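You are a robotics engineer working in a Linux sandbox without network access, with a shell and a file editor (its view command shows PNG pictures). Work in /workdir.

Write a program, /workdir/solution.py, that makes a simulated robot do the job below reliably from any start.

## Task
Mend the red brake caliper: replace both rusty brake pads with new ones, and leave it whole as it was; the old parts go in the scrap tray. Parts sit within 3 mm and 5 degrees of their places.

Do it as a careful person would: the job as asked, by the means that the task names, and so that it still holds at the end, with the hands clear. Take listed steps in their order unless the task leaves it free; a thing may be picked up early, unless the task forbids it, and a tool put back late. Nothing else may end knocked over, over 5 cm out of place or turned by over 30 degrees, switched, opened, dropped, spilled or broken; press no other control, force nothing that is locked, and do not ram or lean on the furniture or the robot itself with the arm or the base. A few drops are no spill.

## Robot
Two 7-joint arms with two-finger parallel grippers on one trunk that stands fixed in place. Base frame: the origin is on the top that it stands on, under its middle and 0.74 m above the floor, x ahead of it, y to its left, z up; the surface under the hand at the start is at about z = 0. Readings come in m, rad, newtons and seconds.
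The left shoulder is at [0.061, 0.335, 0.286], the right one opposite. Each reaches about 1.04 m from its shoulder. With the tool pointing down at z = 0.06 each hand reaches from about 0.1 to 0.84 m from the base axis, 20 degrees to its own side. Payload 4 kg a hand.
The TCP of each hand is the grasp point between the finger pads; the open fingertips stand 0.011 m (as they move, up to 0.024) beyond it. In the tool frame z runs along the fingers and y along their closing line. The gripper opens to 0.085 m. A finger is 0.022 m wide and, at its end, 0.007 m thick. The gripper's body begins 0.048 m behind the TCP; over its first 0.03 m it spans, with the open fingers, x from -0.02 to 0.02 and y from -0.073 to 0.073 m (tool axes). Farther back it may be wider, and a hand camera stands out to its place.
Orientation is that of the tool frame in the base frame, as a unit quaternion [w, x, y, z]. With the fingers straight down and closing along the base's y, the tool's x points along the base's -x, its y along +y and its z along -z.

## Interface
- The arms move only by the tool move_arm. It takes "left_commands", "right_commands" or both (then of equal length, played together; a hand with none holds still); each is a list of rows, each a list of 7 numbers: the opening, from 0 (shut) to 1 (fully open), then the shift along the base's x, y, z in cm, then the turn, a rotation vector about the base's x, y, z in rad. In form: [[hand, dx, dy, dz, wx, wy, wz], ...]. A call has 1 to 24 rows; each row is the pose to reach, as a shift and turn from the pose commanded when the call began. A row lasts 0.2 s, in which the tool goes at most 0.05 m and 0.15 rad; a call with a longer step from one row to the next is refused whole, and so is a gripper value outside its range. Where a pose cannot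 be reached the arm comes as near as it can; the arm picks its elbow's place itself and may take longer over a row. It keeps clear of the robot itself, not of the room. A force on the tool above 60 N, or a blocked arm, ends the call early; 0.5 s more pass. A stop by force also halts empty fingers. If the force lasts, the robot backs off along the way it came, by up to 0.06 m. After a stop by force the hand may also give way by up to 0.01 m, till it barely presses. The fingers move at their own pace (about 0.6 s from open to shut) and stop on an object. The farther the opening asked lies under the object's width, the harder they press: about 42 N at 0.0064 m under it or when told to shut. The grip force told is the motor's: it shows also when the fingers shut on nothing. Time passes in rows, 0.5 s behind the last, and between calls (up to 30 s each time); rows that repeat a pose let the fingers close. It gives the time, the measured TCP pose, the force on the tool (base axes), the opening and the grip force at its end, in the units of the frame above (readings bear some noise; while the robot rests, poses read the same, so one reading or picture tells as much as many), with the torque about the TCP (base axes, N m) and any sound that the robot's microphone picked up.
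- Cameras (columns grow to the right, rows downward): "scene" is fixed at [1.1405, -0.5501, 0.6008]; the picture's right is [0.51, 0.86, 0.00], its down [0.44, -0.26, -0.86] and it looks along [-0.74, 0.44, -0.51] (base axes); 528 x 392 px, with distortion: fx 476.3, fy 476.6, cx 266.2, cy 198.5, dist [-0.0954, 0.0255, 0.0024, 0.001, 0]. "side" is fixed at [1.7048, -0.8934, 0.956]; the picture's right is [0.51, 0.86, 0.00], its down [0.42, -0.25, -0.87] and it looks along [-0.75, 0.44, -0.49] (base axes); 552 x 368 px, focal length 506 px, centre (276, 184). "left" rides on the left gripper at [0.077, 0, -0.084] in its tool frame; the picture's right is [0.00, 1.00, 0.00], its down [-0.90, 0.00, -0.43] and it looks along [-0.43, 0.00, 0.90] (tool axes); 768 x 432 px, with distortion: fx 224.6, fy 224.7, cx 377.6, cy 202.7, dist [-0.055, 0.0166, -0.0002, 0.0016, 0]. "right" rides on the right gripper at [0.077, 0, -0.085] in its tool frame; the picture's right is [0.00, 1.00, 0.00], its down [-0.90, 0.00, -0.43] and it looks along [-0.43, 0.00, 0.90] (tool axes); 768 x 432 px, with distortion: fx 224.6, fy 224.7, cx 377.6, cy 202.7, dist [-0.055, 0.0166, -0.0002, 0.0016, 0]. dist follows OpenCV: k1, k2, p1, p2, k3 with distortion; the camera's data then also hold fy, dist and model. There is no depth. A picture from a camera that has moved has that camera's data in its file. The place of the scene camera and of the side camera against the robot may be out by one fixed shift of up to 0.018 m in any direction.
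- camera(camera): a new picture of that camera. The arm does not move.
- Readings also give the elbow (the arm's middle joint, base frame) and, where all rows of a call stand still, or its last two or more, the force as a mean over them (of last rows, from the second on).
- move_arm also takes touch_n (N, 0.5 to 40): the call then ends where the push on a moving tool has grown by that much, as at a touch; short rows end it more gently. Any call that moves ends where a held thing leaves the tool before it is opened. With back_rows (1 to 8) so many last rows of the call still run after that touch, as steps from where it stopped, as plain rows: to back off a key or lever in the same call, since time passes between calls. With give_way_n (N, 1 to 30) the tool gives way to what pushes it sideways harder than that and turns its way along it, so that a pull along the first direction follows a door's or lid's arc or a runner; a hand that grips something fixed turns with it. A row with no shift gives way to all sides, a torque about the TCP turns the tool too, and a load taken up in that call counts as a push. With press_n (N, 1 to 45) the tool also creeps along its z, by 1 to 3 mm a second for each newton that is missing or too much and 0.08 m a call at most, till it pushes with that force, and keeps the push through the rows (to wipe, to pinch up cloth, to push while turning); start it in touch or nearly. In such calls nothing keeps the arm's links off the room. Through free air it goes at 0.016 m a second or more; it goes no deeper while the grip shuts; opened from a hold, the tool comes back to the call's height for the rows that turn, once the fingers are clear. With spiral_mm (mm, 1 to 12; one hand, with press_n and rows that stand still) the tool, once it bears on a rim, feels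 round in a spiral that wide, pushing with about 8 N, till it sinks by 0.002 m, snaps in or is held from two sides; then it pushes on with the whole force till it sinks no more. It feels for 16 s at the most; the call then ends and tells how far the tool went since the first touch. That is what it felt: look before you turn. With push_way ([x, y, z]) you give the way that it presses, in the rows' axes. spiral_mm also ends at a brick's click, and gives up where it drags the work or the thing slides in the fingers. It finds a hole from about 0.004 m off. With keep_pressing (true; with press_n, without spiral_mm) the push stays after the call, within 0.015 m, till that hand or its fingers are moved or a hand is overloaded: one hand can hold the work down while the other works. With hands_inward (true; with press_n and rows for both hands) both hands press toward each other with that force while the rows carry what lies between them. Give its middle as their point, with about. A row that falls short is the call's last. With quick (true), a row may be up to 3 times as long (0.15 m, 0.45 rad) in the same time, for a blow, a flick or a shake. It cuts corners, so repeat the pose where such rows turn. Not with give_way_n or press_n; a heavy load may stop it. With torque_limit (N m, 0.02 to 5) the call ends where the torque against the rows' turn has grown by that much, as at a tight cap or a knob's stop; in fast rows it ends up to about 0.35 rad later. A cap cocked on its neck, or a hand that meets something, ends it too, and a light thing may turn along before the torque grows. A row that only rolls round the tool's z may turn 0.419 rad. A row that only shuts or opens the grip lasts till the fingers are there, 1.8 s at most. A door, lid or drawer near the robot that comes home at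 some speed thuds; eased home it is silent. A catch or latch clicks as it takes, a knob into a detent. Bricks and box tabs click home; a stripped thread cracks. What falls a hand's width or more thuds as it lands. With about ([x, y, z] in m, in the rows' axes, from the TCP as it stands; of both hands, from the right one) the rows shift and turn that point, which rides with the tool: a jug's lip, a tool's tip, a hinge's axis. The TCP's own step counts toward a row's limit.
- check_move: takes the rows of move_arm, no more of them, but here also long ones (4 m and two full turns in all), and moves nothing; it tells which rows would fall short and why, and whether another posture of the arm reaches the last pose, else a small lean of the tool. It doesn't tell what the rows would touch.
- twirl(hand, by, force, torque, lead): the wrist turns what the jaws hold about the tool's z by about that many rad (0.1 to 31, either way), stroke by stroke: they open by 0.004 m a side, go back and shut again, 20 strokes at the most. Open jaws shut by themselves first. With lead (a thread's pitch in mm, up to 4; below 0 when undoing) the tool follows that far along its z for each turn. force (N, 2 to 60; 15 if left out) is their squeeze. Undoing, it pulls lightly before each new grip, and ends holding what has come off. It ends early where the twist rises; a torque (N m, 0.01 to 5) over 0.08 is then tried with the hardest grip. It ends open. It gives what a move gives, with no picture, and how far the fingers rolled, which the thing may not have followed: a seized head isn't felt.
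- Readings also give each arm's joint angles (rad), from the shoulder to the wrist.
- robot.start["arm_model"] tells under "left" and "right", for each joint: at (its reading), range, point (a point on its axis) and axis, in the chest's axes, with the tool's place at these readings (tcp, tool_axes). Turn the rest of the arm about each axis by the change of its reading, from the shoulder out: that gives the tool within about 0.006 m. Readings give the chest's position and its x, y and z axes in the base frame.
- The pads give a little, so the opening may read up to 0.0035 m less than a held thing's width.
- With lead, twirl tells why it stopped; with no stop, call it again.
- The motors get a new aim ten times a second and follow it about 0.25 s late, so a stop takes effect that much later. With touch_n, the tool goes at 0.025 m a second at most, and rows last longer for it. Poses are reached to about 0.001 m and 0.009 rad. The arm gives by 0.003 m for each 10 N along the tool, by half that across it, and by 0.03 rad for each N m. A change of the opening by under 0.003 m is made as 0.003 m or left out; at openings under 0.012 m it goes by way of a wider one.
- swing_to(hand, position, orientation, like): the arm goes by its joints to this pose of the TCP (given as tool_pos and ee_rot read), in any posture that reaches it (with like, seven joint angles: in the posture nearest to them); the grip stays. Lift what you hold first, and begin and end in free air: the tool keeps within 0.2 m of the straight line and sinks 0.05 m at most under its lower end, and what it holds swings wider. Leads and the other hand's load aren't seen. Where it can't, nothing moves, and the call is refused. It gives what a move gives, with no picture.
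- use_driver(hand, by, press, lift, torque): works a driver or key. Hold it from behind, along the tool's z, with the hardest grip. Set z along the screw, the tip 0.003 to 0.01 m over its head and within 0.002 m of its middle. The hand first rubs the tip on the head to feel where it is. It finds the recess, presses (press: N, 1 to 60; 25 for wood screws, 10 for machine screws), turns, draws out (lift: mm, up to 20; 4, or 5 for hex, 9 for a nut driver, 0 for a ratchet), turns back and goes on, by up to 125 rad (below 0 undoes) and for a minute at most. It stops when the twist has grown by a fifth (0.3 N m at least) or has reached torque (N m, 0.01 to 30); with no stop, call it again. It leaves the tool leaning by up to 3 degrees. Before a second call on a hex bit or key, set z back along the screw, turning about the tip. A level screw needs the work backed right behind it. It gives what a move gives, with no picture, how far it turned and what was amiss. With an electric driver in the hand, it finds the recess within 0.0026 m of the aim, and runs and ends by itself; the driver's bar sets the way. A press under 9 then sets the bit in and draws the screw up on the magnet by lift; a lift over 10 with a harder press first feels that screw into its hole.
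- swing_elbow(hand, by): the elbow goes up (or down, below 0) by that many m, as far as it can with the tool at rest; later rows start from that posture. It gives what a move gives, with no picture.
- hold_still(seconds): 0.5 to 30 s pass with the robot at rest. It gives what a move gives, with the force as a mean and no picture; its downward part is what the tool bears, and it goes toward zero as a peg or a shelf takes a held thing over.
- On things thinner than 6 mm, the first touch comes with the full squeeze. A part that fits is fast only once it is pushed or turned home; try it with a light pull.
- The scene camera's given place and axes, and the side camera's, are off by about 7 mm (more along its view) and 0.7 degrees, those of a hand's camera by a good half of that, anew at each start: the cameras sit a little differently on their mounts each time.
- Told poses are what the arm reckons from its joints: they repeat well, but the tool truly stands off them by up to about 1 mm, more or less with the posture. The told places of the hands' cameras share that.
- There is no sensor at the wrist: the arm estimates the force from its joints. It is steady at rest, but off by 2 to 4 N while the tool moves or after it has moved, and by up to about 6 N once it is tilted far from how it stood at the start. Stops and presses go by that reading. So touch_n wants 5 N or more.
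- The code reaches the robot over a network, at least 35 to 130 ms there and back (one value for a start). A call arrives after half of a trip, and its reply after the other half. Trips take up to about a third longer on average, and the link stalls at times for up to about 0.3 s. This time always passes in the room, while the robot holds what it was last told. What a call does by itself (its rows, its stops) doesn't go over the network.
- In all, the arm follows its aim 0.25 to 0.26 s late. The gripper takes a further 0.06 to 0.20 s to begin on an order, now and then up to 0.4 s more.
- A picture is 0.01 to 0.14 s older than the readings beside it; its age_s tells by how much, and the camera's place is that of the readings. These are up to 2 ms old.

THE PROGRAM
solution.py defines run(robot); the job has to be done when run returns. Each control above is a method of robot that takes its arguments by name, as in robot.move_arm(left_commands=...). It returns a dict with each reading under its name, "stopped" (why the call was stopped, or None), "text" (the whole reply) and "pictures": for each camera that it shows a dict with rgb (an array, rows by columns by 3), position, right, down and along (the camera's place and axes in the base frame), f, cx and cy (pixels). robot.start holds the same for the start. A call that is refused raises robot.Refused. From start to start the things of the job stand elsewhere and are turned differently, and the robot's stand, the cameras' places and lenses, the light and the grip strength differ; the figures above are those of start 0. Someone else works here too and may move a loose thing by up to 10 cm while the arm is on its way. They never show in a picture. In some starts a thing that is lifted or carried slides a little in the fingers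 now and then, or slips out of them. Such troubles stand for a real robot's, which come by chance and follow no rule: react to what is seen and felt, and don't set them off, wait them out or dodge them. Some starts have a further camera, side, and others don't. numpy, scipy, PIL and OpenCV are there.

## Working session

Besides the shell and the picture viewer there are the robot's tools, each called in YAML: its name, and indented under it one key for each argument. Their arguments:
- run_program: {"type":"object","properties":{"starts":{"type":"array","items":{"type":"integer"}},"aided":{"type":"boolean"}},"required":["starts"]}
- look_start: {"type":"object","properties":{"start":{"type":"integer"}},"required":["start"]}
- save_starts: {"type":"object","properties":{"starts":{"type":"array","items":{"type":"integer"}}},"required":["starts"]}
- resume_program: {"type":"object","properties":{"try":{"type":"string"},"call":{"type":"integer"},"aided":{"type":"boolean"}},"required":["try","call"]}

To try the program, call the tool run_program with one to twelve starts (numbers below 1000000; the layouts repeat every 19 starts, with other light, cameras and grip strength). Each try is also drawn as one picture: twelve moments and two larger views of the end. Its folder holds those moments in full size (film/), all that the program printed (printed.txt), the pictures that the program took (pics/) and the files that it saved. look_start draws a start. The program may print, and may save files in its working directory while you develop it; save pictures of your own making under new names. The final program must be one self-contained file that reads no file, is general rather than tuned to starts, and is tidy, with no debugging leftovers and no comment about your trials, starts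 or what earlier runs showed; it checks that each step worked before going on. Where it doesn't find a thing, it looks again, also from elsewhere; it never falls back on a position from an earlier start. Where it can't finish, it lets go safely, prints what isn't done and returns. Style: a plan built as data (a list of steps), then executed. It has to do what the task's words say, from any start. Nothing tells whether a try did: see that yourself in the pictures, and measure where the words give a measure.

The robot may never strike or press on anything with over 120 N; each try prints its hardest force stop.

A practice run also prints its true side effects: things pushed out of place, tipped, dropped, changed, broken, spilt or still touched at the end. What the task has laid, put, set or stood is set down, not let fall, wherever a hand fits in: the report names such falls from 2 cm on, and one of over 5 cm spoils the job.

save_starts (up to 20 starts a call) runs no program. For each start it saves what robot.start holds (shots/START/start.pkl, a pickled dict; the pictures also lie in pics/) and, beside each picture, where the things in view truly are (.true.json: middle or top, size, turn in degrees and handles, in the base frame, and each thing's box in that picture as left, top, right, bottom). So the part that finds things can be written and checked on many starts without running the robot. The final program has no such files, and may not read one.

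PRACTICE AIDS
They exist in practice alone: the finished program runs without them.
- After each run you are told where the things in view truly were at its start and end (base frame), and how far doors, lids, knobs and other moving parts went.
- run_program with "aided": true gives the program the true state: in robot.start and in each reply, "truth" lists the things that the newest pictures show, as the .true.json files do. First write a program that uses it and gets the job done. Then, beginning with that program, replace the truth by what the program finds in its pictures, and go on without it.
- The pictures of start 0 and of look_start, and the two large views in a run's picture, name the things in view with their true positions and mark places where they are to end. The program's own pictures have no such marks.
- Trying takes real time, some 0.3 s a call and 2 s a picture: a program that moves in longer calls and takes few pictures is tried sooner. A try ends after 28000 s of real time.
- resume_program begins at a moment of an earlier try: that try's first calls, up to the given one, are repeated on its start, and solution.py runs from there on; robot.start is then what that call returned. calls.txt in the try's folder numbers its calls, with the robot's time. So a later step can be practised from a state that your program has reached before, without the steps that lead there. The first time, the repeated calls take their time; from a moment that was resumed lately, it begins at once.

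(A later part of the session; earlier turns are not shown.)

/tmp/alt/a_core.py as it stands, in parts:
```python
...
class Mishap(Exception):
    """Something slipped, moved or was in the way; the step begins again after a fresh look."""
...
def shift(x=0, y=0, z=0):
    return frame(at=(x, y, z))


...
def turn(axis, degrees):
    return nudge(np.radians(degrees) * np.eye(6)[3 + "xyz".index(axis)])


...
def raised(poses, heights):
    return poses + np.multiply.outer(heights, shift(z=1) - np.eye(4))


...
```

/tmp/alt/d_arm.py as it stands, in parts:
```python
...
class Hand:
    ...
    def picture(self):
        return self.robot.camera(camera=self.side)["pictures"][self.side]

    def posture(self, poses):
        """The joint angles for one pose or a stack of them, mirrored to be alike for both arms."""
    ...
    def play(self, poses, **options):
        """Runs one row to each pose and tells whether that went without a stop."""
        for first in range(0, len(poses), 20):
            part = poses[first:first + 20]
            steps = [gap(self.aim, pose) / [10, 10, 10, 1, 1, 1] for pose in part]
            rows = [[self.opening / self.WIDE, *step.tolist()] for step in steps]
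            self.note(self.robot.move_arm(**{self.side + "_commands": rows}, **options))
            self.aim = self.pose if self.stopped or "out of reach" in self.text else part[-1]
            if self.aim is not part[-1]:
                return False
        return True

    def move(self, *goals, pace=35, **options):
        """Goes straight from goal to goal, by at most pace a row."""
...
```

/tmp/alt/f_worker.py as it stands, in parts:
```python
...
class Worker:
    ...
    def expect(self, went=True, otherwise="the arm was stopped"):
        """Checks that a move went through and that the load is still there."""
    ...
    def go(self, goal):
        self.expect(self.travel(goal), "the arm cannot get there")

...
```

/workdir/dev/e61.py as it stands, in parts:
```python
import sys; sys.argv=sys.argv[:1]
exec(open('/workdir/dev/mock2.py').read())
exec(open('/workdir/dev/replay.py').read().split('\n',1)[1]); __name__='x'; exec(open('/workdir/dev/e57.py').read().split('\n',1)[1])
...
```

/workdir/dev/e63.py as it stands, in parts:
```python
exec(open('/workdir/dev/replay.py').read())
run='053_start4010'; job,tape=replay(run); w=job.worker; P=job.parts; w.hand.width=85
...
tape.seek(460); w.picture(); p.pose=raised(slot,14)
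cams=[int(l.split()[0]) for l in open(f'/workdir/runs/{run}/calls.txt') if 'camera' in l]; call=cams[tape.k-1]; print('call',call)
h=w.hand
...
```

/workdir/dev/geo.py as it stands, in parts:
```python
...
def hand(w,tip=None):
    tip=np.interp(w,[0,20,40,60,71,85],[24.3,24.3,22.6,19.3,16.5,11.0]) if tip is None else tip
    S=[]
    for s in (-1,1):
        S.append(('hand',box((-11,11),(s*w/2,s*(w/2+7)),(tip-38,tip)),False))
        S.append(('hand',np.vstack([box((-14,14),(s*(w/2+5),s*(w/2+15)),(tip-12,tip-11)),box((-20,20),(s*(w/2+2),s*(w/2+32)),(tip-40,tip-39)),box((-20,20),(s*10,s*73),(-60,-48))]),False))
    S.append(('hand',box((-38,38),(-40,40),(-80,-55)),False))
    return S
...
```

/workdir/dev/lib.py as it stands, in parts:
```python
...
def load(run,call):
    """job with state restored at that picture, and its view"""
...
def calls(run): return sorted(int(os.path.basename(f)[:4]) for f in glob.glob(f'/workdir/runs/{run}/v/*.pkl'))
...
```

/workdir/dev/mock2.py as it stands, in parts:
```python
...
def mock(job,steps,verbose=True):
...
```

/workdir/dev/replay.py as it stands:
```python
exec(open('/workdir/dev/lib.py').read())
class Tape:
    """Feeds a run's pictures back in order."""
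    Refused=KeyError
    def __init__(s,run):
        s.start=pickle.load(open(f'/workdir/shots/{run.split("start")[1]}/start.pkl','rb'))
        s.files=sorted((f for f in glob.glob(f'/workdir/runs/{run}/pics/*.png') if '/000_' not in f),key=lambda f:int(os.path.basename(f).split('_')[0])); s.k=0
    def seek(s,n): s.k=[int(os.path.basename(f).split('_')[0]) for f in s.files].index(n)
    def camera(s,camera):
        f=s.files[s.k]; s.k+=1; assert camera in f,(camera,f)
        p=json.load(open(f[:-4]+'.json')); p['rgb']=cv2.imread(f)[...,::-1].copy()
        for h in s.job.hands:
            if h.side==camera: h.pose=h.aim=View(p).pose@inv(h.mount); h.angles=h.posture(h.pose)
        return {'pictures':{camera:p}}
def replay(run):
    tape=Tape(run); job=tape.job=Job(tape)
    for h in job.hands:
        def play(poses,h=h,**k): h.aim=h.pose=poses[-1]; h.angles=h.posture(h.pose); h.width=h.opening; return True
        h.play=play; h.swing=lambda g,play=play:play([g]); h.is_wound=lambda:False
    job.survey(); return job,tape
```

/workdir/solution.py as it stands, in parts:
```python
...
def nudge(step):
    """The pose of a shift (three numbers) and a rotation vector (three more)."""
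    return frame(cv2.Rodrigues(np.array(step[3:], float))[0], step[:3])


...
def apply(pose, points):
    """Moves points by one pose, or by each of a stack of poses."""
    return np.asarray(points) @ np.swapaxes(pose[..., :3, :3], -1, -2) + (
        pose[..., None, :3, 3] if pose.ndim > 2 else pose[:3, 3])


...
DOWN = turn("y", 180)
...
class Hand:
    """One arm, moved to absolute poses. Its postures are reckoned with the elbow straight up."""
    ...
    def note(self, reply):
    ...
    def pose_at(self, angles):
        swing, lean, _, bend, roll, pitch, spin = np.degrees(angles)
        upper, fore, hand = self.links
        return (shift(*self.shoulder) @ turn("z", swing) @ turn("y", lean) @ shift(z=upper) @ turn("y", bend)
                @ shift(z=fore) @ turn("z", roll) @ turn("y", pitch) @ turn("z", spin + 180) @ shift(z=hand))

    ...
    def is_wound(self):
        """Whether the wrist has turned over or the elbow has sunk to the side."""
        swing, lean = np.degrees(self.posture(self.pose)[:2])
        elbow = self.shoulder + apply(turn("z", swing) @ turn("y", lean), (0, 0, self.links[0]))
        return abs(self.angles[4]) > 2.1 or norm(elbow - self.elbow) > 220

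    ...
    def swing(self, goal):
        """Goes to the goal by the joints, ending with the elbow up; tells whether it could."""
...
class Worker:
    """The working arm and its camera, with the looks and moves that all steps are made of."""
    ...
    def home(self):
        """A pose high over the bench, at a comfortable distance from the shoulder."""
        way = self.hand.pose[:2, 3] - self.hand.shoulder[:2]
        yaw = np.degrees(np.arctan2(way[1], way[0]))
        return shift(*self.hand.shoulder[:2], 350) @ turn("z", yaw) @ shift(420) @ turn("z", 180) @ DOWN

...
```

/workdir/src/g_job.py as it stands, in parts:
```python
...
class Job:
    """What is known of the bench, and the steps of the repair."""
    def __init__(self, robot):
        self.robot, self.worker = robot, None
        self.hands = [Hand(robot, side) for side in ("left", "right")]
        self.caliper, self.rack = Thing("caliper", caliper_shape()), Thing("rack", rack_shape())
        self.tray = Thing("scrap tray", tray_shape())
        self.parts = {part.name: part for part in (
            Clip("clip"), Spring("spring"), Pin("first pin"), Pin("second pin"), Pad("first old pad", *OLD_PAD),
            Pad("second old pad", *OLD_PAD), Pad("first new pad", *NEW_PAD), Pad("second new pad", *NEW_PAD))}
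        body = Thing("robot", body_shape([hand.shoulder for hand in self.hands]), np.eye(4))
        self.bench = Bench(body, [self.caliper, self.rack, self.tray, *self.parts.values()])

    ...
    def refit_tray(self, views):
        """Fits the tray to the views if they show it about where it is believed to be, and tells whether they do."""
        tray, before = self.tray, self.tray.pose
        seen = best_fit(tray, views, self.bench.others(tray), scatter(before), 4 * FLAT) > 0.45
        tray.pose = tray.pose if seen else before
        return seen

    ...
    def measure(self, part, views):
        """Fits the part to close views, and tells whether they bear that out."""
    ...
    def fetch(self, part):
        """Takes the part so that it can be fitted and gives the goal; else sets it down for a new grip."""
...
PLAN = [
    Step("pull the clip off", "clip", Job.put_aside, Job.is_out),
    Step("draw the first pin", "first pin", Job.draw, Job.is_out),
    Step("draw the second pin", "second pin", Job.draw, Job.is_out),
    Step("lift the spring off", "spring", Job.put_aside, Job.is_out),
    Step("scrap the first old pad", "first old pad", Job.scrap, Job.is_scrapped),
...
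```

View /workdir/runs/057_start4018/film.png

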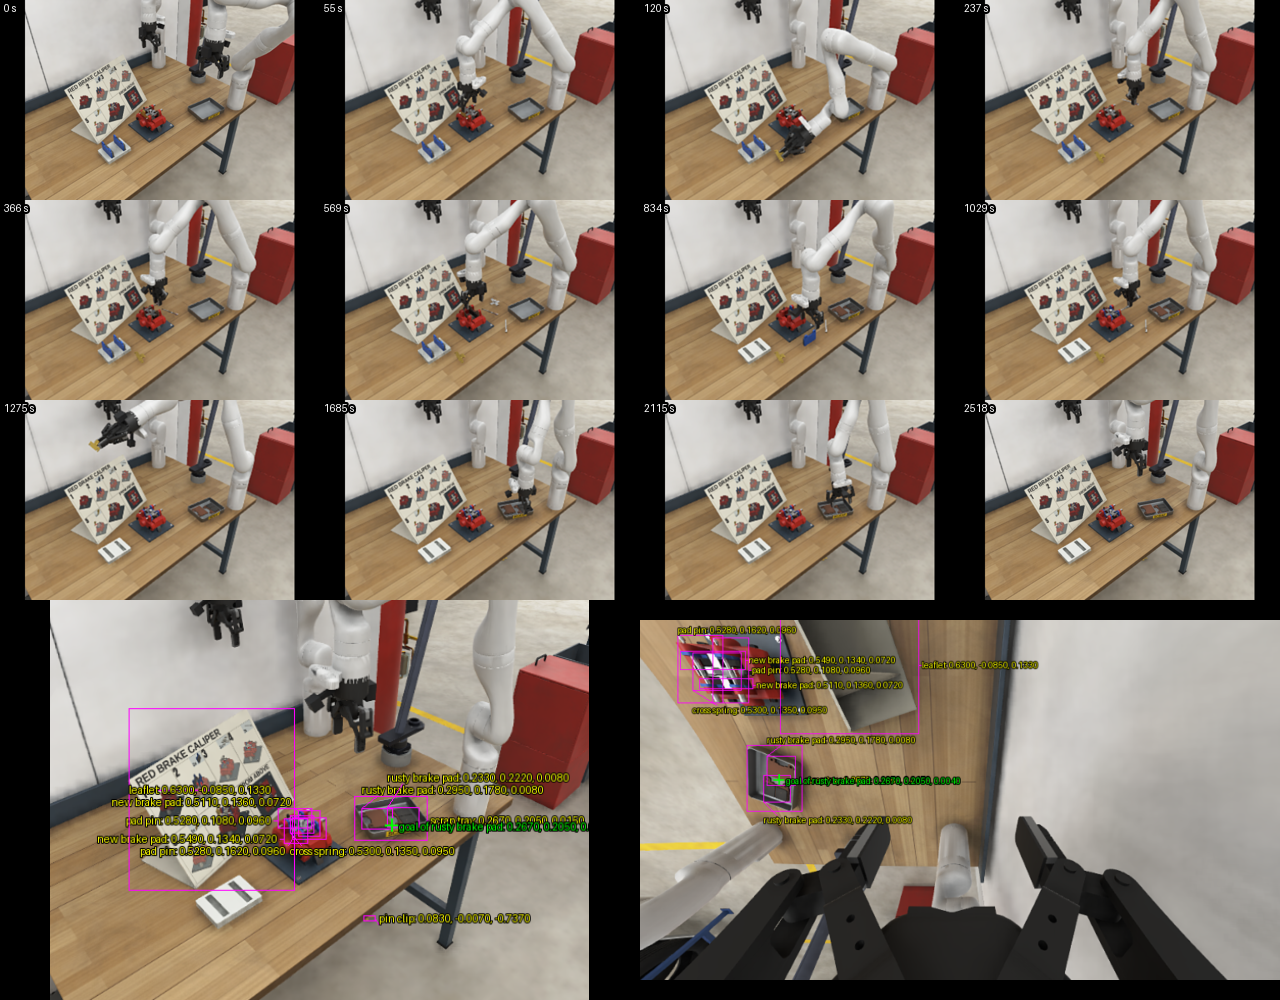

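```bash
cd /workdir && awk '$2>1215 && $2<1420' runs/057_start4018/calls.txt | sed 's/ s / /; s/move_arm/m/' | tr '\n' ';' | cut -c1-1700; echo; ls runs/057_start4018/film; grep -c swing_to runs/057_*/calls.txt | sed 's#runs/057_start##; s#/calls.txt##' | tr '\n' ' '; python3 - <<'EOF'
import cv2,glob,numpy as np,os
fs=sorted((f for f in glob.glob('runs/057_start4018/pics/*.png') if '/000_' not in f),key=lambda f:int(os.path.basename(f).split('_')[0]))
cams=[l.split() for l in open('runs/057_start4018/calls.txt') if 'camera' in l]
L=[(float(c[1]),f) for c,f in zip(cams,fs)]
print(len(fs),len(cams)); sel=[]
for t in (30,730,1245,1300,1340,1480,1580,1660,1760,1900,2090,2400):
    sel.append(min(L,key=lambda x:abs(x[0]-t)))
ims=[cv2.resize(cv2.imread(f),(512,288)) for t,f in sel]
for im,(t,f) in zip(ims,sel): cv2.putText(im,f'{t:.0f}s '+os.path.basename(f)[:4],(5,20),0,0.7,(0,255,255),2)
cv2.imwrite('/tmp/m4018.png',np.vstack([np.hstack(ims[i:i+3]) for i in range(0,12,3)]))
EOF
cat src/d_arm.py
```

```text
625 1216.3 m;626 1218.0 m;627 1218.7 m;628 1219.6 m;629 1220.4 m;630 1221.3 m;631 1222.3 m;632 1225.6 m;633 1230.6 m;634 1235.7 m;635 1238.2 m;636 1240.0 m;637 1242.2 m;638 1246.0 m;639 1247.8 m;640 1250.0 m;641 1253.9 m;642 1254.7 m;643 1255.8 m;644 1257.3 m;645 1258.1 m;646 1258.8 m;647 1259.6 m;648 1260.3 m;649 1262.5 m;650 1263.3 m;651 1264.6 m;652 1267.4 m;653 1270.4 m;654 1271.2 m;655 1272.8 m;656 1275.0 m;657 1277.0 m;658 1278.5 m;659 1283.1 m;660 1287.7 m;661 1291.6 m;662 1293.7 m;663 1296.1 m;664 1300.9 m;665 1305.5 m;666 1309.3 m;667 1311.4 m;668 1315.2 m;669 1320.2 m;670 1321.5 m;671 1322.3 m;672 1323.0 m;673 1324.2 m;674 1328.2 m;675 1329.8 m;676 1331.2 m;677 1335.9 m;678 1337.8 m;679 1339.0 m;680 1339.8 m;681 1340.6 m;682 1361.9 swing_to;683 1367.6 m;684 1369.8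 m;685 1369.8 camera;686 1373.2 m;687 1373.5 camera;688 1377.9 m;689 1377.9 camera;690 1382.3 m;691 1382.4 camera;692 1406.4 m;693 1408.5 m;694 1412.5 m;695 1415.1 m;696 1419.6 m;

00_0s.png
01_55s.png
02_120s.png
03_237s.png
04_366s.png
05_569s.png
06_834s.png
07_1029s.png
08_1275s.png
09_1685s.png
10_2115s.png
11_2518s.png
4014:2 4015:3 4016:2 4017:2 4018:5 4019:2 4020:2 4021:4 4022:2 4023:2 4024:3 4025:2 183 183


# ------------------------------------------------------------------------------------------ arm

class Hand:
    """One arm, moved to absolute poses. Its postures are reckoned with the elbow straight up."""

    WIDE = 85

    def __init__(self, robot, side):
        self.robot, self.side = robot, side
        model = robot.start["arm_model"][side]
        chest = frame(np.transpose(robot.start["chest axes"]), 1000 * np.array(robot.start["chest position"]))
        joints = apply(chest, 1000 * np.array(model["point"] + [model["tcp"]]))
        self.shoulder = np.r_[joints[0, :2], joints[1, 2]]
        self.links = norm(np.diff([self.shoulder, *joints[[3, 5, 7]]], axis=0), axis=1)
        sense = np.sign(model["axis"][0][2])
        self.senses = np.array([sense, 1, -sense, 1, -sense, 1, -sense])
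        self.limits = np.array(model["range"])
        self.heard, self.troubles = "", []
        self.note(robot.start)
        self.aim, self.opening = self.pose, min(self.width, self.WIDE)
        self.mount = inv(self.pose) @ View(robot.start["pictures"][side]).pose

    def note(self, reply):
        w, x, y, z = reply[self.side + "_ee_rot"]
        self.pose = frame(Rotation.from_quat([x, y, z, w]).as_matrix(), 1000 * np.array(reply[self.side + "_tool_pos"]))
        self.width = 1000 * reply[self.side + "_width"]
        self.force, self.elbow = np.array(reply[self.side + "_force"]), 1000 * np.array(reply[self.side + "_elbow"])
        self.angles = np.array(reply[self.side + "_joint angles"]) * self.senses
        self.stopped, self.text = reply["stopped"], reply["text"]
        self.heard += "".join(line for line in self.text.splitlines() if line.startswith("heard"))

    def picture(self):
        return self.robot.camera(camera=self.side)["pictures"][self.side]

    def posture(self, poses):
        """The joint angles for one pose or a stack of them, mirrored to be alike for both arms."""
        upper, fore, hand = self.links
        wrist = poses[..., :3, 3] - hand * poses[..., :3, 2] - self.shoulder
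        span = np.clip(norm(wrist, axis=-1), upper - fore + 1, upper + fore)
        swing = np.arctan2(wrist[..., 1], wrist[..., 0])
        bend = np.arccos(np.clip((span ** 2 - upper ** 2 - fore ** 2) / (2 * upper * fore), -1, 1))
        lean = (np.arctan2(norm(wrist[..., :2], axis=-1), wrist[..., 2])
                - np.arctan2(fore * np.sin(bend), upper + fore * np.cos(bend)))
        forearm = Rotation.from_euler("ZY", np.c_[swing.ravel(), (lean + bend).ravel()]).inv().as_matrix()
        rest = forearm.reshape(*swing.shape, 3, 3) @ poses[..., :3, :3]
        roll = np.arctan2(rest[..., 1, 2], rest[..., 0, 2])
        over = np.abs(roll) > np.pi / 2
        pitch = np.arccos(np.clip(rest[..., 2, 2], -1, 1)) * np.where(over, -1, 1)
        spin = np.arctan2(-rest[..., 2, 1], rest[..., 2, 0])
        return np.stack([swing, lean, 0 * lean, bend, wrap(roll + over * np.pi), pitch, wrap(spin + over * np.pi)], -1)

    def pose_at(self, angles):
        swing, lean, _, bend, roll, pitch, spin = np.degrees(angles)
        upper, fore, hand = self.links
        return (shift(*self.shoulder) @ turn("z", swing) @ turn("y", lean) @ shift(z=upper) @ turn("y", bend)
                @ shift(z=fore) @ turn("z", roll) @ turn("y", pitch) @ turn("z", spin + 180) @ shift(z=hand))

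    def strain(self, poses):
        """A cost that grows toward the joints' ends and where things went wrong; infinite out of reach."""
        angles = self.posture(poses)
        room = np.minimum(angles - self.limits[:, 0], self.limits[:, 1] - angles) - [0, 0.2, 0, 0, 0, 0.1, 0.12]
        room[..., 0] = 1.85 - np.abs(angles[..., 0] - 0.22 * np.sign(self.shoulder[1]))
        room[..., 3] = np.minimum(angles[..., 3] - 0.25, self.limits[3, 1] - 0.05 - angles[..., 3])
        cost = (np.clip(1 - room / [0.6, 0.3, 0.3, 0.2, 0.3, 0.3, 0.5], 0, 1) ** 2).sum(-1)
        shunned = sum(np.maximum(1.5 - norm((poses - trouble) * [2, 2, 2, 0.015], axis=(-2, -1)), 0)
                      for trouble in self.troubles)
        return np.where((room.min(-1) > 0) & (shunned < 3.5), cost + shunned, np.inf)

    def is_wound(self):
        """Whether the wrist has turned over or the elbow has sunk to the side."""
        swing, lean = np.degrees(self.posture(self.pose)[:2])
        elbow = self.shoulder + apply(turn("z", swing) @ turn("y", lean), (0, 0, self.links[0]))
        return abs(self.angles[4]) > 2.1 or norm(elbow - self.elbow) > 220

    def sweep(self, goal):
        """The poses on the way to the goal as the joints turn evenly. The wrist passes straight only unrolled."""
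        start, end = self.posture(self.aim), self.posture(goal)
        if abs(start[5]) > 0.3 and abs(self.angles[4] - start[4]) > np.pi / 2:
            start[4:] = start[4] - np.pi * np.sign(start[4]), -start[5], start[6] + np.pi
        start[6] += 2 * np.pi * np.round((self.angles[4] + self.angles[6] - start[4] - start[6]) / (2 * np.pi))
        stations = np.linspace(start, end, 4)
        if start[5] * end[5] < 0:
            stations[1:3, 4:6] = (0, start[5]), (0, end[5])
        legs = [np.linspace(a, b, int(norm((b - a) * [25, 25, 0, 20, 10, 12, 9])) + 1, endpoint=False)
                for a, b in zip(stations, stations[1:])]
        return [*map(self.pose_at, np.vstack(legs)), goal]

    def play(self, poses, **options):
        """Runs one row to each pose and tells whether that went without a stop."""
        for first in range(0, len(poses), 20):
            part = poses[first:first + 20]
            steps = [gap(self.aim, pose) / [10, 10, 10, 1, 1, 1] for pose in part]
            rows = [[self.opening / self.WIDE, *step.tolist()] for step in steps]
            self.note(self.robot.move_arm(**{self.side + "_commands": rows}, **options))
            self.aim = self.pose if self.stopped or "out of reach" in self.text else part[-1]
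            if self.aim is not part[-1]:
                return False
        return True

    def move(self, *goals, pace=35, **options):
        """Goes straight from goal to goal, by at most pace a row."""
        rows = []
        for start, goal in zip((self.aim, *goals), goals):
            step = gap(start, goal)
            count = int(np.ceil(max(norm(step[:3]) / pace, norm(step[3:]) / 0.13)))
            rows += [blend(start, goal, k / count) for k in range(1, count + 1)]
        return self.play(rows or [self.aim], **options)

    def settle(self, goal):
        """In free air, takes out what is left of the miss."""
        for _ in range(3):
            miss = gap(self.pose, goal)
            if norm(miss[:3]) < 0.6 and norm(miss[3:]) < 0.008:
                break
            self.aim = self.pose
            self.move(goal)

    def jaws(self, opening):
        self.opening = float(np.clip(opening, 0, self.WIDE))
        self.play([self.aim])

    def straighten(self):
        """Turns the hand about the wrist till it is nearly in line with the forearm, without letting it sink."""
        self.aim, wrist = self.pose, apply(self.pose, (0, 0, -self.links[2]))
        bend = Rotation.align_vectors([wrist - self.elbow], [self.pose[:3, 2]])[0].as_rotvec()
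        poses = [shift(*wrist) @ nudge([0, 0, 0, *bend * share]) @ shift(*-wrist) @ self.pose
                 for share in (0.2, 0.4, 0.6, 0.8)]
        self.move(*(raised(pose, max(0, self.pose[2, 3] - pose[2, 3])) for pose in poses))

    def swing(self, goal):
        """Goes to the goal by the joints, ending with the elbow up; tells whether it could."""
        x, y, z, w = Rotation.from_matrix(goal[:3, :3]).as_quat().tolist()
        position, like = (goal[:3, 3] / 1000).tolist(), (self.posture(goal) * self.senses).tolist()
        try:
            self.note(self.robot.swing_to(hand=self.side, position=position, orientation=[w, x, y, z], like=like))
        except self.robot.Refused:
            return False
        self.aim = self.pose
        return not self.stopped
```

View /tmp/m4018.png

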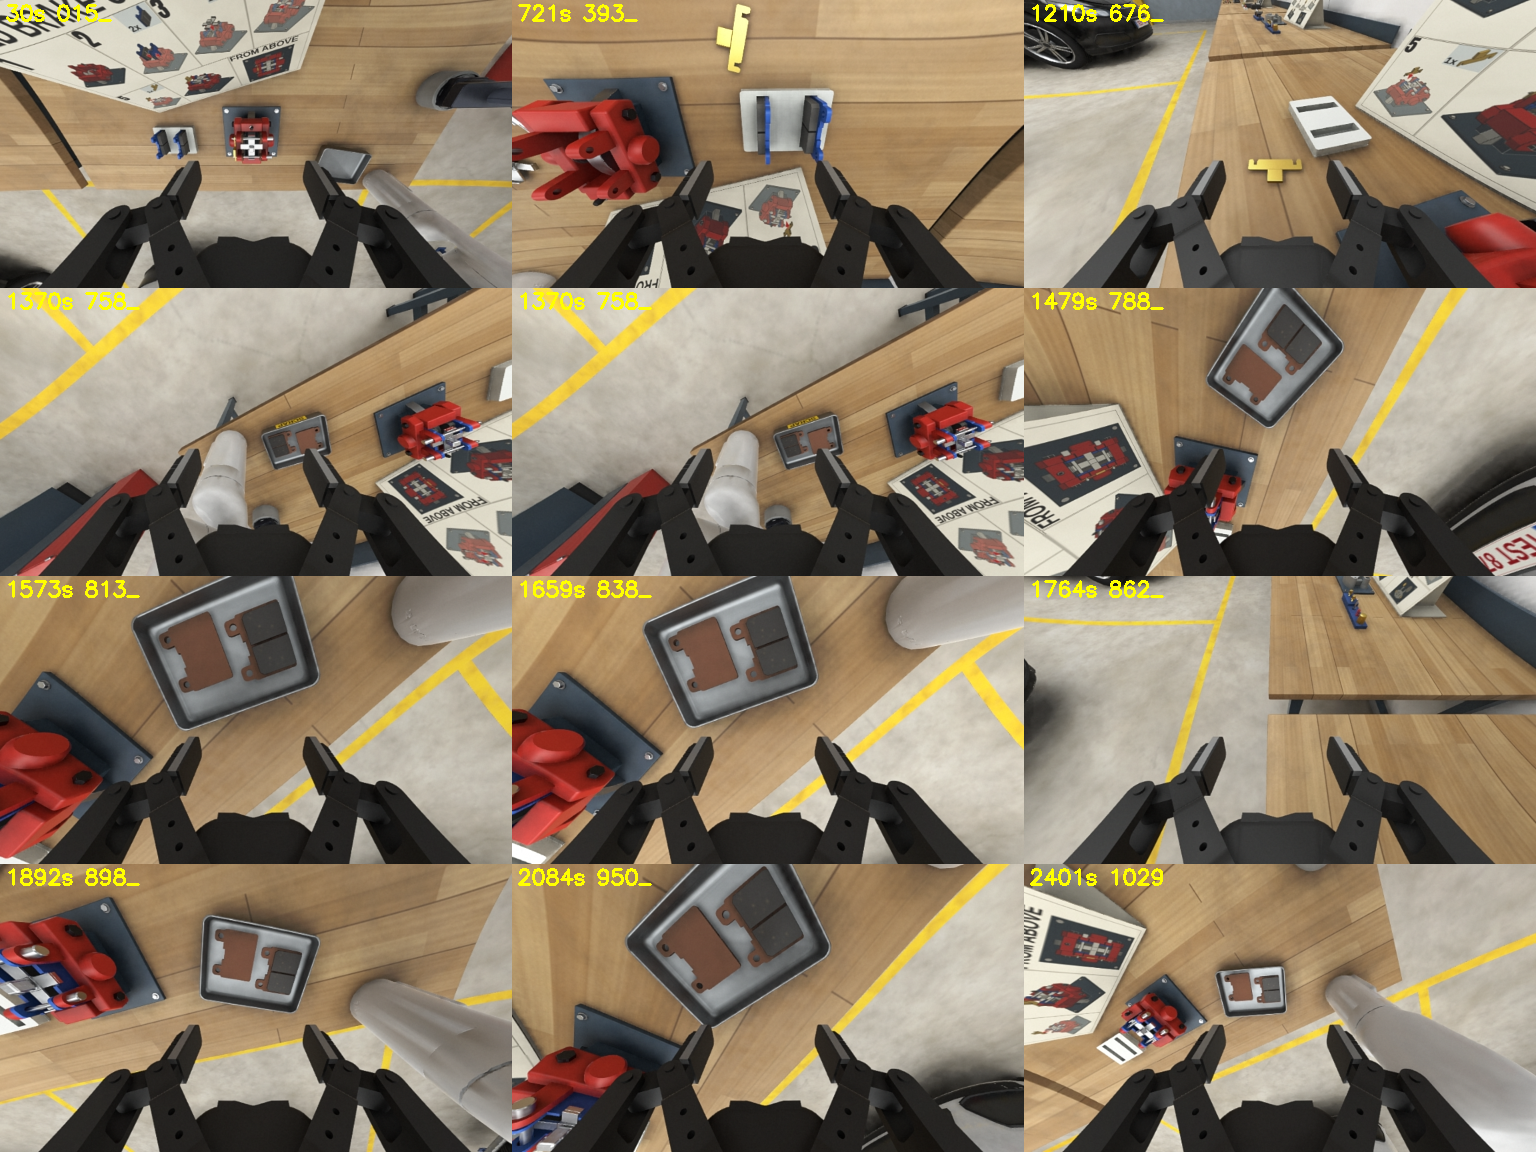

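save_starts:
  starts: [4018]

```text
shots/4018: start.pkl, pics/000_scene.true.json, pics/000_right.true.json, pics/000_left.true.json, pics/000_side.true.json
```

```bash
cd /workdir && awk '$2>1190 && $2<1217' runs/057_start4018/calls.txt | sed 's/ s / /; s/move_arm/m/' | tr '\n' ';'; echo; tail -42 runs/057_start4025/calls.txt | sed 's/ s / /; s/move_arm/m/' | tr '\n' ';'; echo; sed -n '/def take/,/worker.lift()/p' src/g_job.py; cat > dev/e64.py <<'EOF'
import sys; sys.argv=sys.argv[:1]
exec(open('/workdir/dev/mock2.py').read())
exec(open('/workdir/dev/replay.py').read().split('\n',1)[1])
job,tape=replay('057_start4018'); w=job.worker; P=job.parts; w.hand.width=85
print('tray at survey',job.tray.centre)
job.tray.pose=shift(267,205)@turn('z',155)
for n in ('first new pad','second new pad'): P[n].pose=P[n].seat
P['first old pad'].pose=shift(295,178,3)@P['first old pad'].rests[1]; P['second old pad'].pose=shift(233,222,3)@P['first old pad'].rests[1]
for n in (380,813,1029):
    tape.seek(n); T=job.tray.pose; print(n,'tray',job.refit_tray([w.picture()]),job.tray.centre); job.tray.pose=T
c=P['clip']; c.pose=shift(700,262)@turn('z',180)@c.rests[0]; tape.seek(669); vs=[w.picture() for _ in range(2)]; print(job.measure(c,vs),c.centre)
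r0=w.route
def route(g):
    r=np.array(r0(g))
    if w.held: print('   route',len(r),'\n',r[::max(1,len(r)//10),:3,3].round().T, '\n q',w.hand.posture(r[0]),w.hand.posture(g))
    return r
w.route=route
mock(job,[PLAN[11]])
EOF
python3 dev/e64.py
```

```text
613 1191.3 m;614 1192.9 m;615 1192.9 camera;616 1197.3 m;617 1197.4 camera;618 1203.0 m;619 1207.6 m;620 1210.3 m;621 1210.4 camera;622 1212.4 m;623 1213.2 m;624 1213.9 m;625 1216.3 m;
654 1271.0 m;655 1272.0 m;656 1272.1 camera;657 1277.8 m;658 1282.4 m;659 1284.4 m;660 1284.5 camera;661 1286.3 m;662 1287.1 m;663 1287.9 m;664 1290.3 m;665 1291.9 m;666 1292.9 m;667 1293.7 m;668 1294.5 m;669 1295.5 m;670 1296.7 m;671 1300.1 m;672 1304.9 m;673 1309.5 m;674 1310.8 m;675 1311.6 m;676 1312.4 m;677 1313.2 m;678 1314.6 m;679 1315.4 m;680 1316.2 m;681 1316.9 m;682 1317.7 m;683 1320.5 m;684 1321.3 m;685 1322.8 m;686 1323.6 m;687 1324.6 m;688 1326.8 m;689 1332.1 m;690 1333.7 m;691 1333.7 camera;692 1338.3 m;693 1338.4 camera;694 1344.7 m;695 1346.3 m;
    def take(self, part, grip):
        """Picks the part up; if it lies loose, after a last look at it from just above."""
        worker, planned = self.worker, part.pose
        if worker.held:
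            return
        if not part.is_seated():
            worker.hand.opening = Hand.WIDE
            worker.go(hover(part.pose @ grip.pose))
            views, others = [worker.picture()], self.bench.others(part)
            search(part, views, others, [planned], np.eye(3), 6 * FLAT, self.bench.is_bare)
            if best_fit(part, views, others, [planned, part.pose], 3 * FLAT) < 0.35 or not part.is_at(planned, 6, 8):
                raise Mishap(f"the {part.name} is not where it was")
            part.pose = planned
        worker.grasp(part, grip)
        worker.lift()
tray at survey [224.9 253.4  15. ]
380 tray False [267. 205.  15.]
813 tray True [265.5 204.7  15. ]
1029 tray True [266.9 204.8  15. ]
True [700.  260.9   3. ]
snap the clip on
   grip [-17.5   0.   25.9] w 20 c 0.8 z [ 0.9 -0.2 -0.3] goal [571.  134.6 106. ] z [-0.3  0.  -0.9] strain 0.0 0.0s
   route 62 
 [[675. 676. 676. 675. 674. 672. 632. 528. 440. 506. 588.]
 [267. 278. 277. 267. 256. 246. 241. 249. 258. 206. 135.]
 [ 89. 173. 243. 133.  64.  76.  74.  98. 133. 166. 174.]] 
 q [ 0.   1.   0.   2.2  0.3 -1.3  0. ] [-0.3  1.   0.   0.8 -0.1  1.7 -0.3]
cpu 1 262 clip 676.0 279.0
```

```bash
cd /workdir && sed -i '$d' dev/e64.py && cat >> dev/e64.py <<'EOF'
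F=Job.fit; N=[0]
def fit(job,part):
    if N[0]==0:
        N[0]=1; goal=job.fetch(part); w.go(raised(goal,30)@w.grip.pose); w.hand.move(goal@w.grip.pose); w.expect(); w.grip=w.grip._replace(exact=False); raise Mishap('no snap')
    return F(job,part)
mock(job,[PLAN[11]._replace(act=fit)])
EOF
python3 dev/e64.py | tail -32
```

```text
tray at survey [224.9 253.4  15. ]
380 tray False [267. 205.  15.]
813 tray True [265.5 204.7  15. ]
1029 tray True [266.9 204.8  15. ]
True [700.  260.9   3. ]
snap the clip on
   grip [-17.5   0.   25.9] w 20 c 0.8 z [ 0.9 -0.2 -0.3] goal [571.  134.6 106. ] z [-0.3  0.  -0.9] strain 0.0 0.0s
   route 62 
 [[675. 676. 676. 675. 674. 672. 631. 527. 439. 505. 587.]
 [267. 278. 277. 266. 256. 245. 241. 249. 258. 206. 135.]
 [ 89. 172. 243. 133.  64.  65.  75.  98. 133. 166. 174.]] 
 q [ 0.   1.   0.   2.2  0.3 -1.3  0. ] [-0.3  1.   0.   0.8 -0.1  1.7 -0.3]
   MISHAP no snap
   grip [-15.6   0.   25.9] w 20 c 0.0 z [-0.3  0.  -0.9] goal [700. 260.   3.] z [ 0.9 -0.2 -0.3] strain 0.0 1.0s
   route 65 
 [[587. 502. 430. 513. 614. 651. 652. 653. 654. 654. 653.]
 [135. 210. 264. 257. 251. 256. 267. 278. 288. 293. 283.]
 [180. 163. 126.  97.  77.  69.  71.  96. 202. 201. 107.]] 
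 q [-0.3  1.   0.   0.7 -0.1  1.8 -0.3] [ 0.1  1.1  0.   2.3  0.3 -1.4  0.1]
   grip [-18.5   0.   25.9] w 20 c 0.8 z [ 0.9 -0.2 -0.3] goal [571.  134.6 106. ] z [-0.3  0.  -0.9] strain 0.0 0.0s
   route 62 
 [[675. 676. 676. 675. 674. 673. 633. 529. 440. 507. 588.]
 [267. 281. 281. 271. 260. 249. 244. 251. 259. 207. 135.]
 [ 89. 172. 243. 133.  64.  65.  75.  99. 133. 166. 174.]] 
 q [ 0.   1.   0.   2.2  0.3 -1.3  0. ] [-0.3  1.   0.   0.8 -0.1  1.7 -0.3]
cpu 2 262 clip 677.0 283.0
```

View /workdir/runs/057_start4018/film/08_1275s.png

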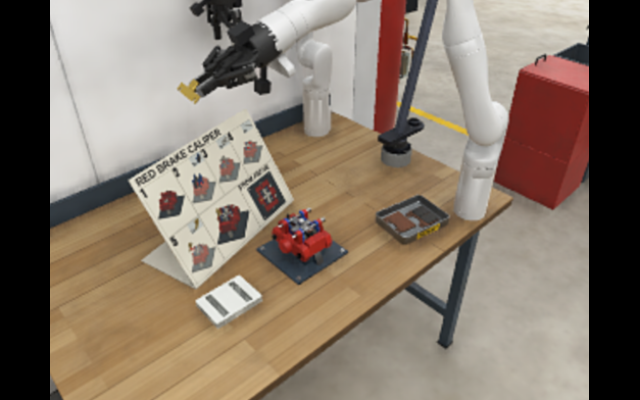

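```bash
cd /workdir && grep -h "REFUSED" runs/*/log.txt | sed -E 's/ +/ /g' | cut -c1-330 | tail -8; cat src/*.py > solution.py; cat >> solution.py <<'EOF'


def run(robot):
    import pickle
    np.set_printoptions(precision=2, suppress=True, linewidth=200)
    class R:
        start = pickle.load(open('/workdir/shots/4018/start.pkl', 'rb')); Refused = robot.Refused; move_arm = robot.move_arm
        def swing_to(**k):
            try: return robot.swing_to(**k)
            except robot.Refused as e: print('   refused', str(e)[:400]); raise
    hand = Hand(R, 'left'); hand.note(robot.start); hand.aim = hand.pose; hand.opening = 0
    w = Worker(hand, None)
    def state(t): print(t, hand.pose[:3, 3], 'z', hand.pose[:3, 2], 'q', hand.angles, 'ideal', hand.posture(hand.pose), 'elbow', hand.elbow, 'wound', hand.is_wound(), 'w', hand.width)
    print(hand.limits.T); state('start')
    print('home', hand.swing(w.home())); state('a')
    print('here', hand.swing(hand.pose)); state('b')
    for pitch in (0.3, -0.3, 0.1, 0.7, 1.2):
        for spin in (None, 0):
            if hand.is_wound():
                q = hand.posture(hand.pose); q[4] = 0; q[5] = pitch; q[6] = q[6] if spin is None else spin
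                print('pitch', pitch, spin, hand.swing(hand.pose_at(q)))
    state('c')
EOF
python3 -m py_compile solution.py
```

```text
 438 854.6 REFUSED swing_to it found no way there; nothing moved
 442 858.2 REFUSED swing_to it found no way there; nothing moved
 443 859.1 REFUSED swing_to it found no way there; nothing moved
 574 1120.3 REFUSED swing_to it found no way there; nothing moved
 575 1123.4 REFUSED swing_to it found no way there; nothing moved
 577 1129.8 REFUSED swing_to it found no way there; nothing moved
 578 1132.2 REFUSED swing_to it found no way there; nothing moved
 486 1087.7 REFUSED swing_to it found no way there; nothing moved
```

resume_program:
  try: "057_start4018"
  call: 637
  aided: true

```text
start 4018: the program ran to its end; ended at 1243 s after 12 calls; force stops 0; side effects: bc clip is still touched; picture: runs/059_start4018/film.png
truly, at the start (base frame, m): new brake pad middle [0.802, 0.155, 0.036], turned 180.0 degrees; new brake pad middle [0.738, 0.155, 0.036], turned 180.0 degrees; cross spring middle [0.53, 0.135, 0.095], turned 180.0 degrees; pad pin middle [0.528, 0.162, 0.096], turned 88.0 degrees; pad pin middle [0.528, 0.108, 0.096], turned 88.0 degrees; pin clip middle [0.571, 0.135, 0.106], turned 180.0 degrees; rusty brake pad middle [0.552, 0.135, 0.072], turned 180.0 degrees; rusty brake pad middle [0.508, 0.135, 0.072], turned 0.0 degrees; scrap top [0.227, 0.252, 0.004], turned 170.0 degrees; leaflet middle [0.63, -0.085, 0.133], turned -164.0 degrees; scrap tray middle [0.227, 0.252, 0.015], turned 170.0 degrees
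truly, at the end (base frame, m): new brake pad middle [0.549, 0.134, 0.072], turned 180.0 degrees; new brake pad middle [0.511, 0.136, 0.072], turned 0.0 degrees; cross spring middle [0.53, 0.135, 0.095], turned 180.0 degrees; pad pin middle [0.528, 0.162, 0.096], turned -87.0 degrees; pad pin middle [0.528, 0.108, 0.096], turned 92.0 degrees; pin clip middle [0.758, 0.098, 0.509], turned -180.0 degrees; rusty brake pad middle [0.262, 0.233, 0.008], turned 54.0 degrees; rusty brake pad middle [0.19, 0.259, 0.008], turned -134.0 degrees; scrap top [0.227, 0.252, 0.004], turned 170.0 degrees
[[-3.05 -2.2  -3.05  0.03 -3.05 -2.04 -3.05]
 [ 3.05  2.2   3.05  2.53  3.05  2.04  3.05]]
start [727.7  99.4 515.4] z [ 0.93 -0.11 -0.35] q [-1.23  0.44  1.15  1.51  2.57 -0.24  0.1 ] ideal [-0.48  0.29  0.    1.49  1.12  0.38  1.84] elbow [128.9 160.1 665.1] wound True w 19.900000000000002
   refused it found no way there; nothing moved
home False
a [727.7  99.4 515.4] z [ 0.93 -0.11 -0.35] q [-1.23  0.44  1.15  1.51  2.57 -0.24  0.1 ] ideal [-0.48  0.29  0.    1.49  1.12  0.38  1.84] elbow [128.9 160.1 665.1] wound True w 19.900000000000002
   refused it found no way there; nothing moved
here False
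b [727.7  99.4 515.4] z [ 0.93 -0.11 -0.35] q [-1.23  0.44  1.15  1.51  2.57 -0.24  0.1 ] ideal [-0.48  0.29  0.    1.49  1.12  0.38  1.84] elbow [128.9 160.1 665.1] wound True w 19.900000000000002
   refused it found no way there; nothing moved
pitch 0.3 None False
   refused it found no way there; nothing moved
pitch 0.3 0 False
   refused it found no way there; nothing moved
pitch -0.3 None False
   refused it found no way there; nothing moved
pitch -0.3 0 False
   refused it found no way there; nothing moved
pitch 0.1 None False
   refused it found no way there; nothing moved
pitch 0.1 0 False
   refused it found no way there; nothing moved
pitch 0.7 None False
   refused it found no way there; nothing moved
pitch 0.7 0 False
   refused it found no way there; nothing moved
pitch 1.2 None False
   refused it found no way there; nothing moved
pitch 1.2 0 False
c [727.7  99.4 515.4] z [ 0.93 -0.11 -0.35] q [-1.23  0.44  1.15  1.51  2.57 -0.24  0.1 ] ideal [-0.48  0.29  0.    1.49  1.12  0.38  1.84] elbow [128.9 160.1 665.1] wound True w 19.900000000000002
```

```bash
cd /workdir && cat src/*.py > solution.py; cat > /tmp/probe_head.py <<'EOF'


def run(robot):
    import pickle
    np.set_printoptions(precision=2, suppress=True, linewidth=200)
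    class R:
        start = pickle.load(open('/workdir/shots/4018/start.pkl', 'rb')); Refused = robot.Refused; move_arm = robot.move_arm; swing_elbow = robot.swing_elbow
        def swing_to(**k):
            try: return robot.swing_to(**k)
            except robot.Refused as e: print('   refused'); raise
    hand = Hand(R, 'left'); hand.note(robot.start); hand.aim = hand.pose; hand.opening = 0
    w = Worker(hand, None)
    def state(t): print(t, hand.pose[:3, 3].round(), 'q', hand.angles, 'ideal', hand.posture(hand.pose), 'elbow', hand.elbow.round(), 'wound', hand.is_wound(), 'w', round(hand.width), hand.stopped)
    state('start')
EOF
cat /tmp/probe_head.py >> solution.py; cat >> solution.py <<'EOF'
    wrist = apply(hand.pose, (0, 0, -hand.links[2])); axis = (wrist - hand.elbow) / norm(wrist - hand.elbow); P = hand.pose; roll = hand.angles[4]
    print(hand.move(*[shift(*wrist) @ nudge([0, 0, 0, *-axis * roll * s]) @ shift(*-wrist) @ P for s in np.linspace(0.1, 1, 10)])); state('rolled')
    print('here', hand.swing(hand.pose)); state('b')
    hand.note(robot.swing_elbow(hand='left', by=0.2)); hand.aim = hand.pose; state('elbow up')
    print('here', hand.swing(hand.pose)); state('c')
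    print('home', hand.swing(w.home())); state('d')
EOF
python3 -m py_compile solution.py
```

```text
(no output)
```

resume_program:
  try: "057_start4018"
  call: 637
  aided: true

```text
start 4018: the program ran to its end; ended at 1255 s after 5 calls; force stops 0; side effects: bc clip is still touched; picture: runs/060_start4018/film.png
truly, at the start (base frame, m): new brake pad middle [0.802, 0.155, 0.036], turned 180.0 degrees; new brake pad middle [0.738, 0.155, 0.036], turned 180.0 degrees; cross spring middle [0.53, 0.135, 0.095], turned 180.0 degrees; pad pin middle [0.528, 0.162, 0.096], turned 88.0 degrees; pad pin middle [0.528, 0.108, 0.096], turned 88.0 degrees; pin clip middle [0.571, 0.135, 0.106], turned 180.0 degrees; rusty brake pad middle [0.552, 0.135, 0.072], turned 180.0 degrees; rusty brake pad middle [0.508, 0.135, 0.072], turned 0.0 degrees; scrap top [0.227, 0.252, 0.004], turned 170.0 degrees; leaflet middle [0.63, -0.085, 0.133], turned -164.0 degrees; scrap tray middle [0.227, 0.252, 0.015], turned 170.0 degrees
truly, at the end (base frame, m): new brake pad middle [0.549, 0.134, 0.072], turned 180.0 degrees; new brake pad middle [0.511, 0.136, 0.072], turned 0.0 degrees; cross spring middle [0.53, 0.135, 0.095], turned 180.0 degrees; pad pin middle [0.528, 0.162, 0.096], turned -87.0 degrees; pad pin middle [0.528, 0.108, 0.096], turned 92.0 degrees; pin clip middle [0.447, 0.185, 0.319], turned -21.0 degrees; rusty brake pad middle [0.262, 0.233, 0.008], turned 54.0 degrees; rusty brake pad middle [0.19, 0.259, 0.008], turned -134.0 degrees; scrap top [0.227, 0.252, 0.004], turned 170.0 degrees; leaflet middle [0.63, -0.085, 0.133], turned -164.0 degrees; scrap tray middle [0.227, 0.252, 0.015], turned 170.0 degrees
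start [728.  99. 515.] q [-1.23  0.44  1.15  1.51  2.57 -0.24  0.1 ] ideal [-0.48  0.29  0.    1.49  1.12  0.38  1.84] elbow [129. 160. 665.] wound True w 20 None
True
rolled [742.  74. 647.] q [-0.17  0.33 -0.43  1.48  2.27  0.51 -1.67] ideal [-0.48  0.29  0.    1.49 -0.81 -0.41  1.27] elbow [191. 313. 686.] wound True w 20 None
   refused
here False
b [742.  74. 647.] q [-0.17  0.33 -0.43  1.48  2.27  0.51 -1.67] ideal [-0.48  0.29  0.    1.49 -0.81 -0.41  1.27] elbow [191. 313. 686.] wound True w 20 None
elbow up [743.  74. 646.] q [-0.17  0.33 -0.43  1.48  2.27  0.51 -1.67] ideal [-0.48  0.29  0.    1.49 -0.8  -0.42  1.27] elbow [191. 313. 685.] wound True w 20 None
   refused
here False
c [743.  74. 646.] q [-0.17  0.33 -0.43  1.48  2.27  0.51 -1.67] ideal [-0.48  0.29  0.    1.49 -0.8  -0.42  1.27] elbow [191. 313. 685.] wound True w 20 None
home True
d [453. 182. 350.] q [-0.33  0.26 -0.03  1.41  0.01  1.47 -0.  ] ideal [-0.36  0.26  0.    1.41 -0.    1.47  0.  ] elbow [165. 300. 692.] wound False w 20 None
```

```bash
cd /workdir && cat src/*.py /tmp/probe_head.py > solution.py; cat >> solution.py <<'EOF'
    for name, goal in (('own side', shift(480, 335, 350) @ turn("z", 180) @ DOWN), ('lower', raised(w.home(), -60)), ('higher', raised(w.home(), 100))):
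        if hand.is_wound(): print(name, hand.swing(goal))
    state('a')
    hand.note(robot.swing_elbow(hand='left', by=0.3)); hand.aim = hand.pose; state('elbow up')
    print('home', hand.swing(w.home())); state('d')
EOF
python3 -m py_compile solution.py; for f in $(grep -l "REFUSED" runs/0[345]*/log.txt); do echo $f $(grep -c REFUSED $f) $(grep -c swing_to $(dirname $f)/calls.txt); done | sed 's#runs/##; s#/log.txt##' | tr '\n' ';'
```

```text
030_start170 4 3;044_start305 1 7;
```

resume_program:
  try: "057_start4018"
  call: 637
  aided: true

```text
start 4018: the program ran to its end; ended at 1244 s after 5 calls; force stops 0; side effects: bc clip is still touched; picture: runs/061_start4018/film.png
truly, at the start (base frame, m): new brake pad middle [0.802, 0.155, 0.036], turned 180.0 degrees; new brake pad middle [0.738, 0.155, 0.036], turned 180.0 degrees; cross spring middle [0.53, 0.135, 0.095], turned 180.0 degrees; pad pin middle [0.528, 0.162, 0.096], turned 88.0 degrees; pad pin middle [0.528, 0.108, 0.096], turned 88.0 degrees; pin clip middle [0.571, 0.135, 0.106], turned 180.0 degrees; rusty brake pad middle [0.552, 0.135, 0.072], turned 180.0 degrees; rusty brake pad middle [0.508, 0.135, 0.072], turned 0.0 degrees; scrap top [0.227, 0.252, 0.004], turned 170.0 degrees; leaflet middle [0.63, -0.085, 0.133], turned -164.0 degrees; scrap tray middle [0.227, 0.252, 0.015], turned 170.0 degrees
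truly, at the end (base frame, m): new brake pad middle [0.549, 0.134, 0.072], turned 180.0 degrees; new brake pad middle [0.511, 0.136, 0.072], turned 0.0 degrees; cross spring middle [0.53, 0.135, 0.095], turned 180.0 degrees; pad pin middle [0.528, 0.162, 0.096], turned -87.0 degrees; pad pin middle [0.528, 0.108, 0.096], turned 92.0 degrees; pin clip middle [0.758, 0.098, 0.509], turned -180.0 degrees; rusty brake pad middle [0.262, 0.233, 0.008], turned 54.0 degrees; rusty brake pad middle [0.19, 0.259, 0.008], turned -134.0 degrees; scrap top [0.227, 0.252, 0.004], turned 170.0 degrees
start [728.  99. 515.] q [-1.23  0.44  1.15  1.51  2.57 -0.24  0.1 ] ideal [-0.48  0.29  0.    1.49  1.12  0.38  1.84] elbow [129. 160. 665.] wound True w 20 None
   refused
own side False
   refused
lower False
   refused
higher False
a [728.  99. 515.] q [-1.23  0.44  1.15  1.51  2.57 -0.24  0.1 ] ideal [-0.48  0.29  0.    1.49  1.12  0.38  1.84] elbow [129. 160. 665.] wound True w 20 None
elbow up [728. 100. 515.] q [-1.19  0.41  1.06  1.51  2.79 -0.22 -0.09] ideal [-0.48  0.29  0.    1.49  1.11  0.38  1.84] elbow [132. 175. 670.] wound True w 20 None
   refused
home False
d [728. 100. 515.] q [-1.19  0.41  1.06  1.51  2.79 -0.22 -0.09] ideal [-0.48  0.29  0.    1.49  1.11  0.38  1.84] elbow [132. 175. 670.] wound True w 20 None
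```

```bash
cd /workdir && cat src/*.py /tmp/probe_head.py > solution.py; cat >> solution.py <<'EOF'
    yaw = np.degrees(hand.posture(hand.pose)[0])
    print(hand.move(shift(*hand.shoulder) @ turn("z", -0.7 * yaw) @ shift(*-hand.shoulder) @ hand.pose)); state('ahead')
    print('home', hand.swing(w.home())); state('d')
    if hand.is_wound(): print('here', hand.swing(hand.pose)); state('e')
EOF
python3 -m py_compile solution.py; grep -B3 -A3 "REFUSED" runs/044_start305/log.txt runs/030_start170/log.txt | sed -E 's/ +/ /g; s#runs/##; s#/log.txt##' | cut -c1-200 | head -30
```

```text
044_start305- 472 1058.7 search second new pad 0.44 0.84 [ 360.9 -299.7 32.5] ypr [-0.4 -0. -0. ] err [0.9 0.3 0.5] true yaw 0.0 tilt 0
044_start305- 472 1058.7 fit second new pad 0.87 [ 360.2 -299.9 32.5] ypr [ 0.1 -0. -0. ] err [0.2 0.1 0.5] true yaw 0.0 tilt 0
044_start305- 481 1070.5 grasped second new pad [ 360.2 -300.2 55.9] w 14.80 q [-0.5 0.6 0.8 2.3 -0.9 0.6 -0.5]
044_start305: 486 1087.7 REFUSED swing_to it found no way there; nothing moved
044_start305- 497 1116.8 ! move_arm [165.2 -50.7 97.1] [ 0.8 2.1 -2. ] touch 8
044_start305- 499 1119.0 ! move_arm [164.2 -50.7 96.8] [ 0.9 1.3 -1.1] touch 8
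044_start305- 499 1119.0 felt second new pad [-0.3 -0.3 0.9] 8
--
030_start170- 559 1090.8 search clip 0.27 0.67 [676.2 301.3 3.1] ypr [ 2.2 -90. 0. ] err [-3.8 1.3 0.1] true yaw 0.0 tilt 90
030_start170- 559 1090.8 fit clip 0.76 [678.8 300.6 3.1] ypr [ -0.1 -90. 0. ] err [-1.2 0.6 0.1] true yaw 0.0 tilt 90
030_start170- 569 1103.1 grasped clip [654.2 300.3 20.9] w 20.10 q [-0.5 1.3 0.5 2.2 -0.1 -1.4 -0.6]
030_start170: 574 1120.3 REFUSED swing_to it found no way there; nothing moved
030_start170: 575 1123.4 REFUSED swing_to it found no way there; nothing moved
030_start170: 577 1129.8 REFUSED swing_to it found no way there; nothing moved
030_start170: 578 1132.2 REFUSED swing_to it found no way there; nothing moved
030_start170- 587 1144.6 ! move_arm [553.5 136.7 135.6] [-0.4 -1.2 1.5] touch 8
030_start170- 589 1146.9 ! move_arm [552.9 136.6 135.3] [-1.1 -2.4 1.3] touch 8
030_start170- 589 1146.9 felt clip [-0. -0.4 4.1] 8
```

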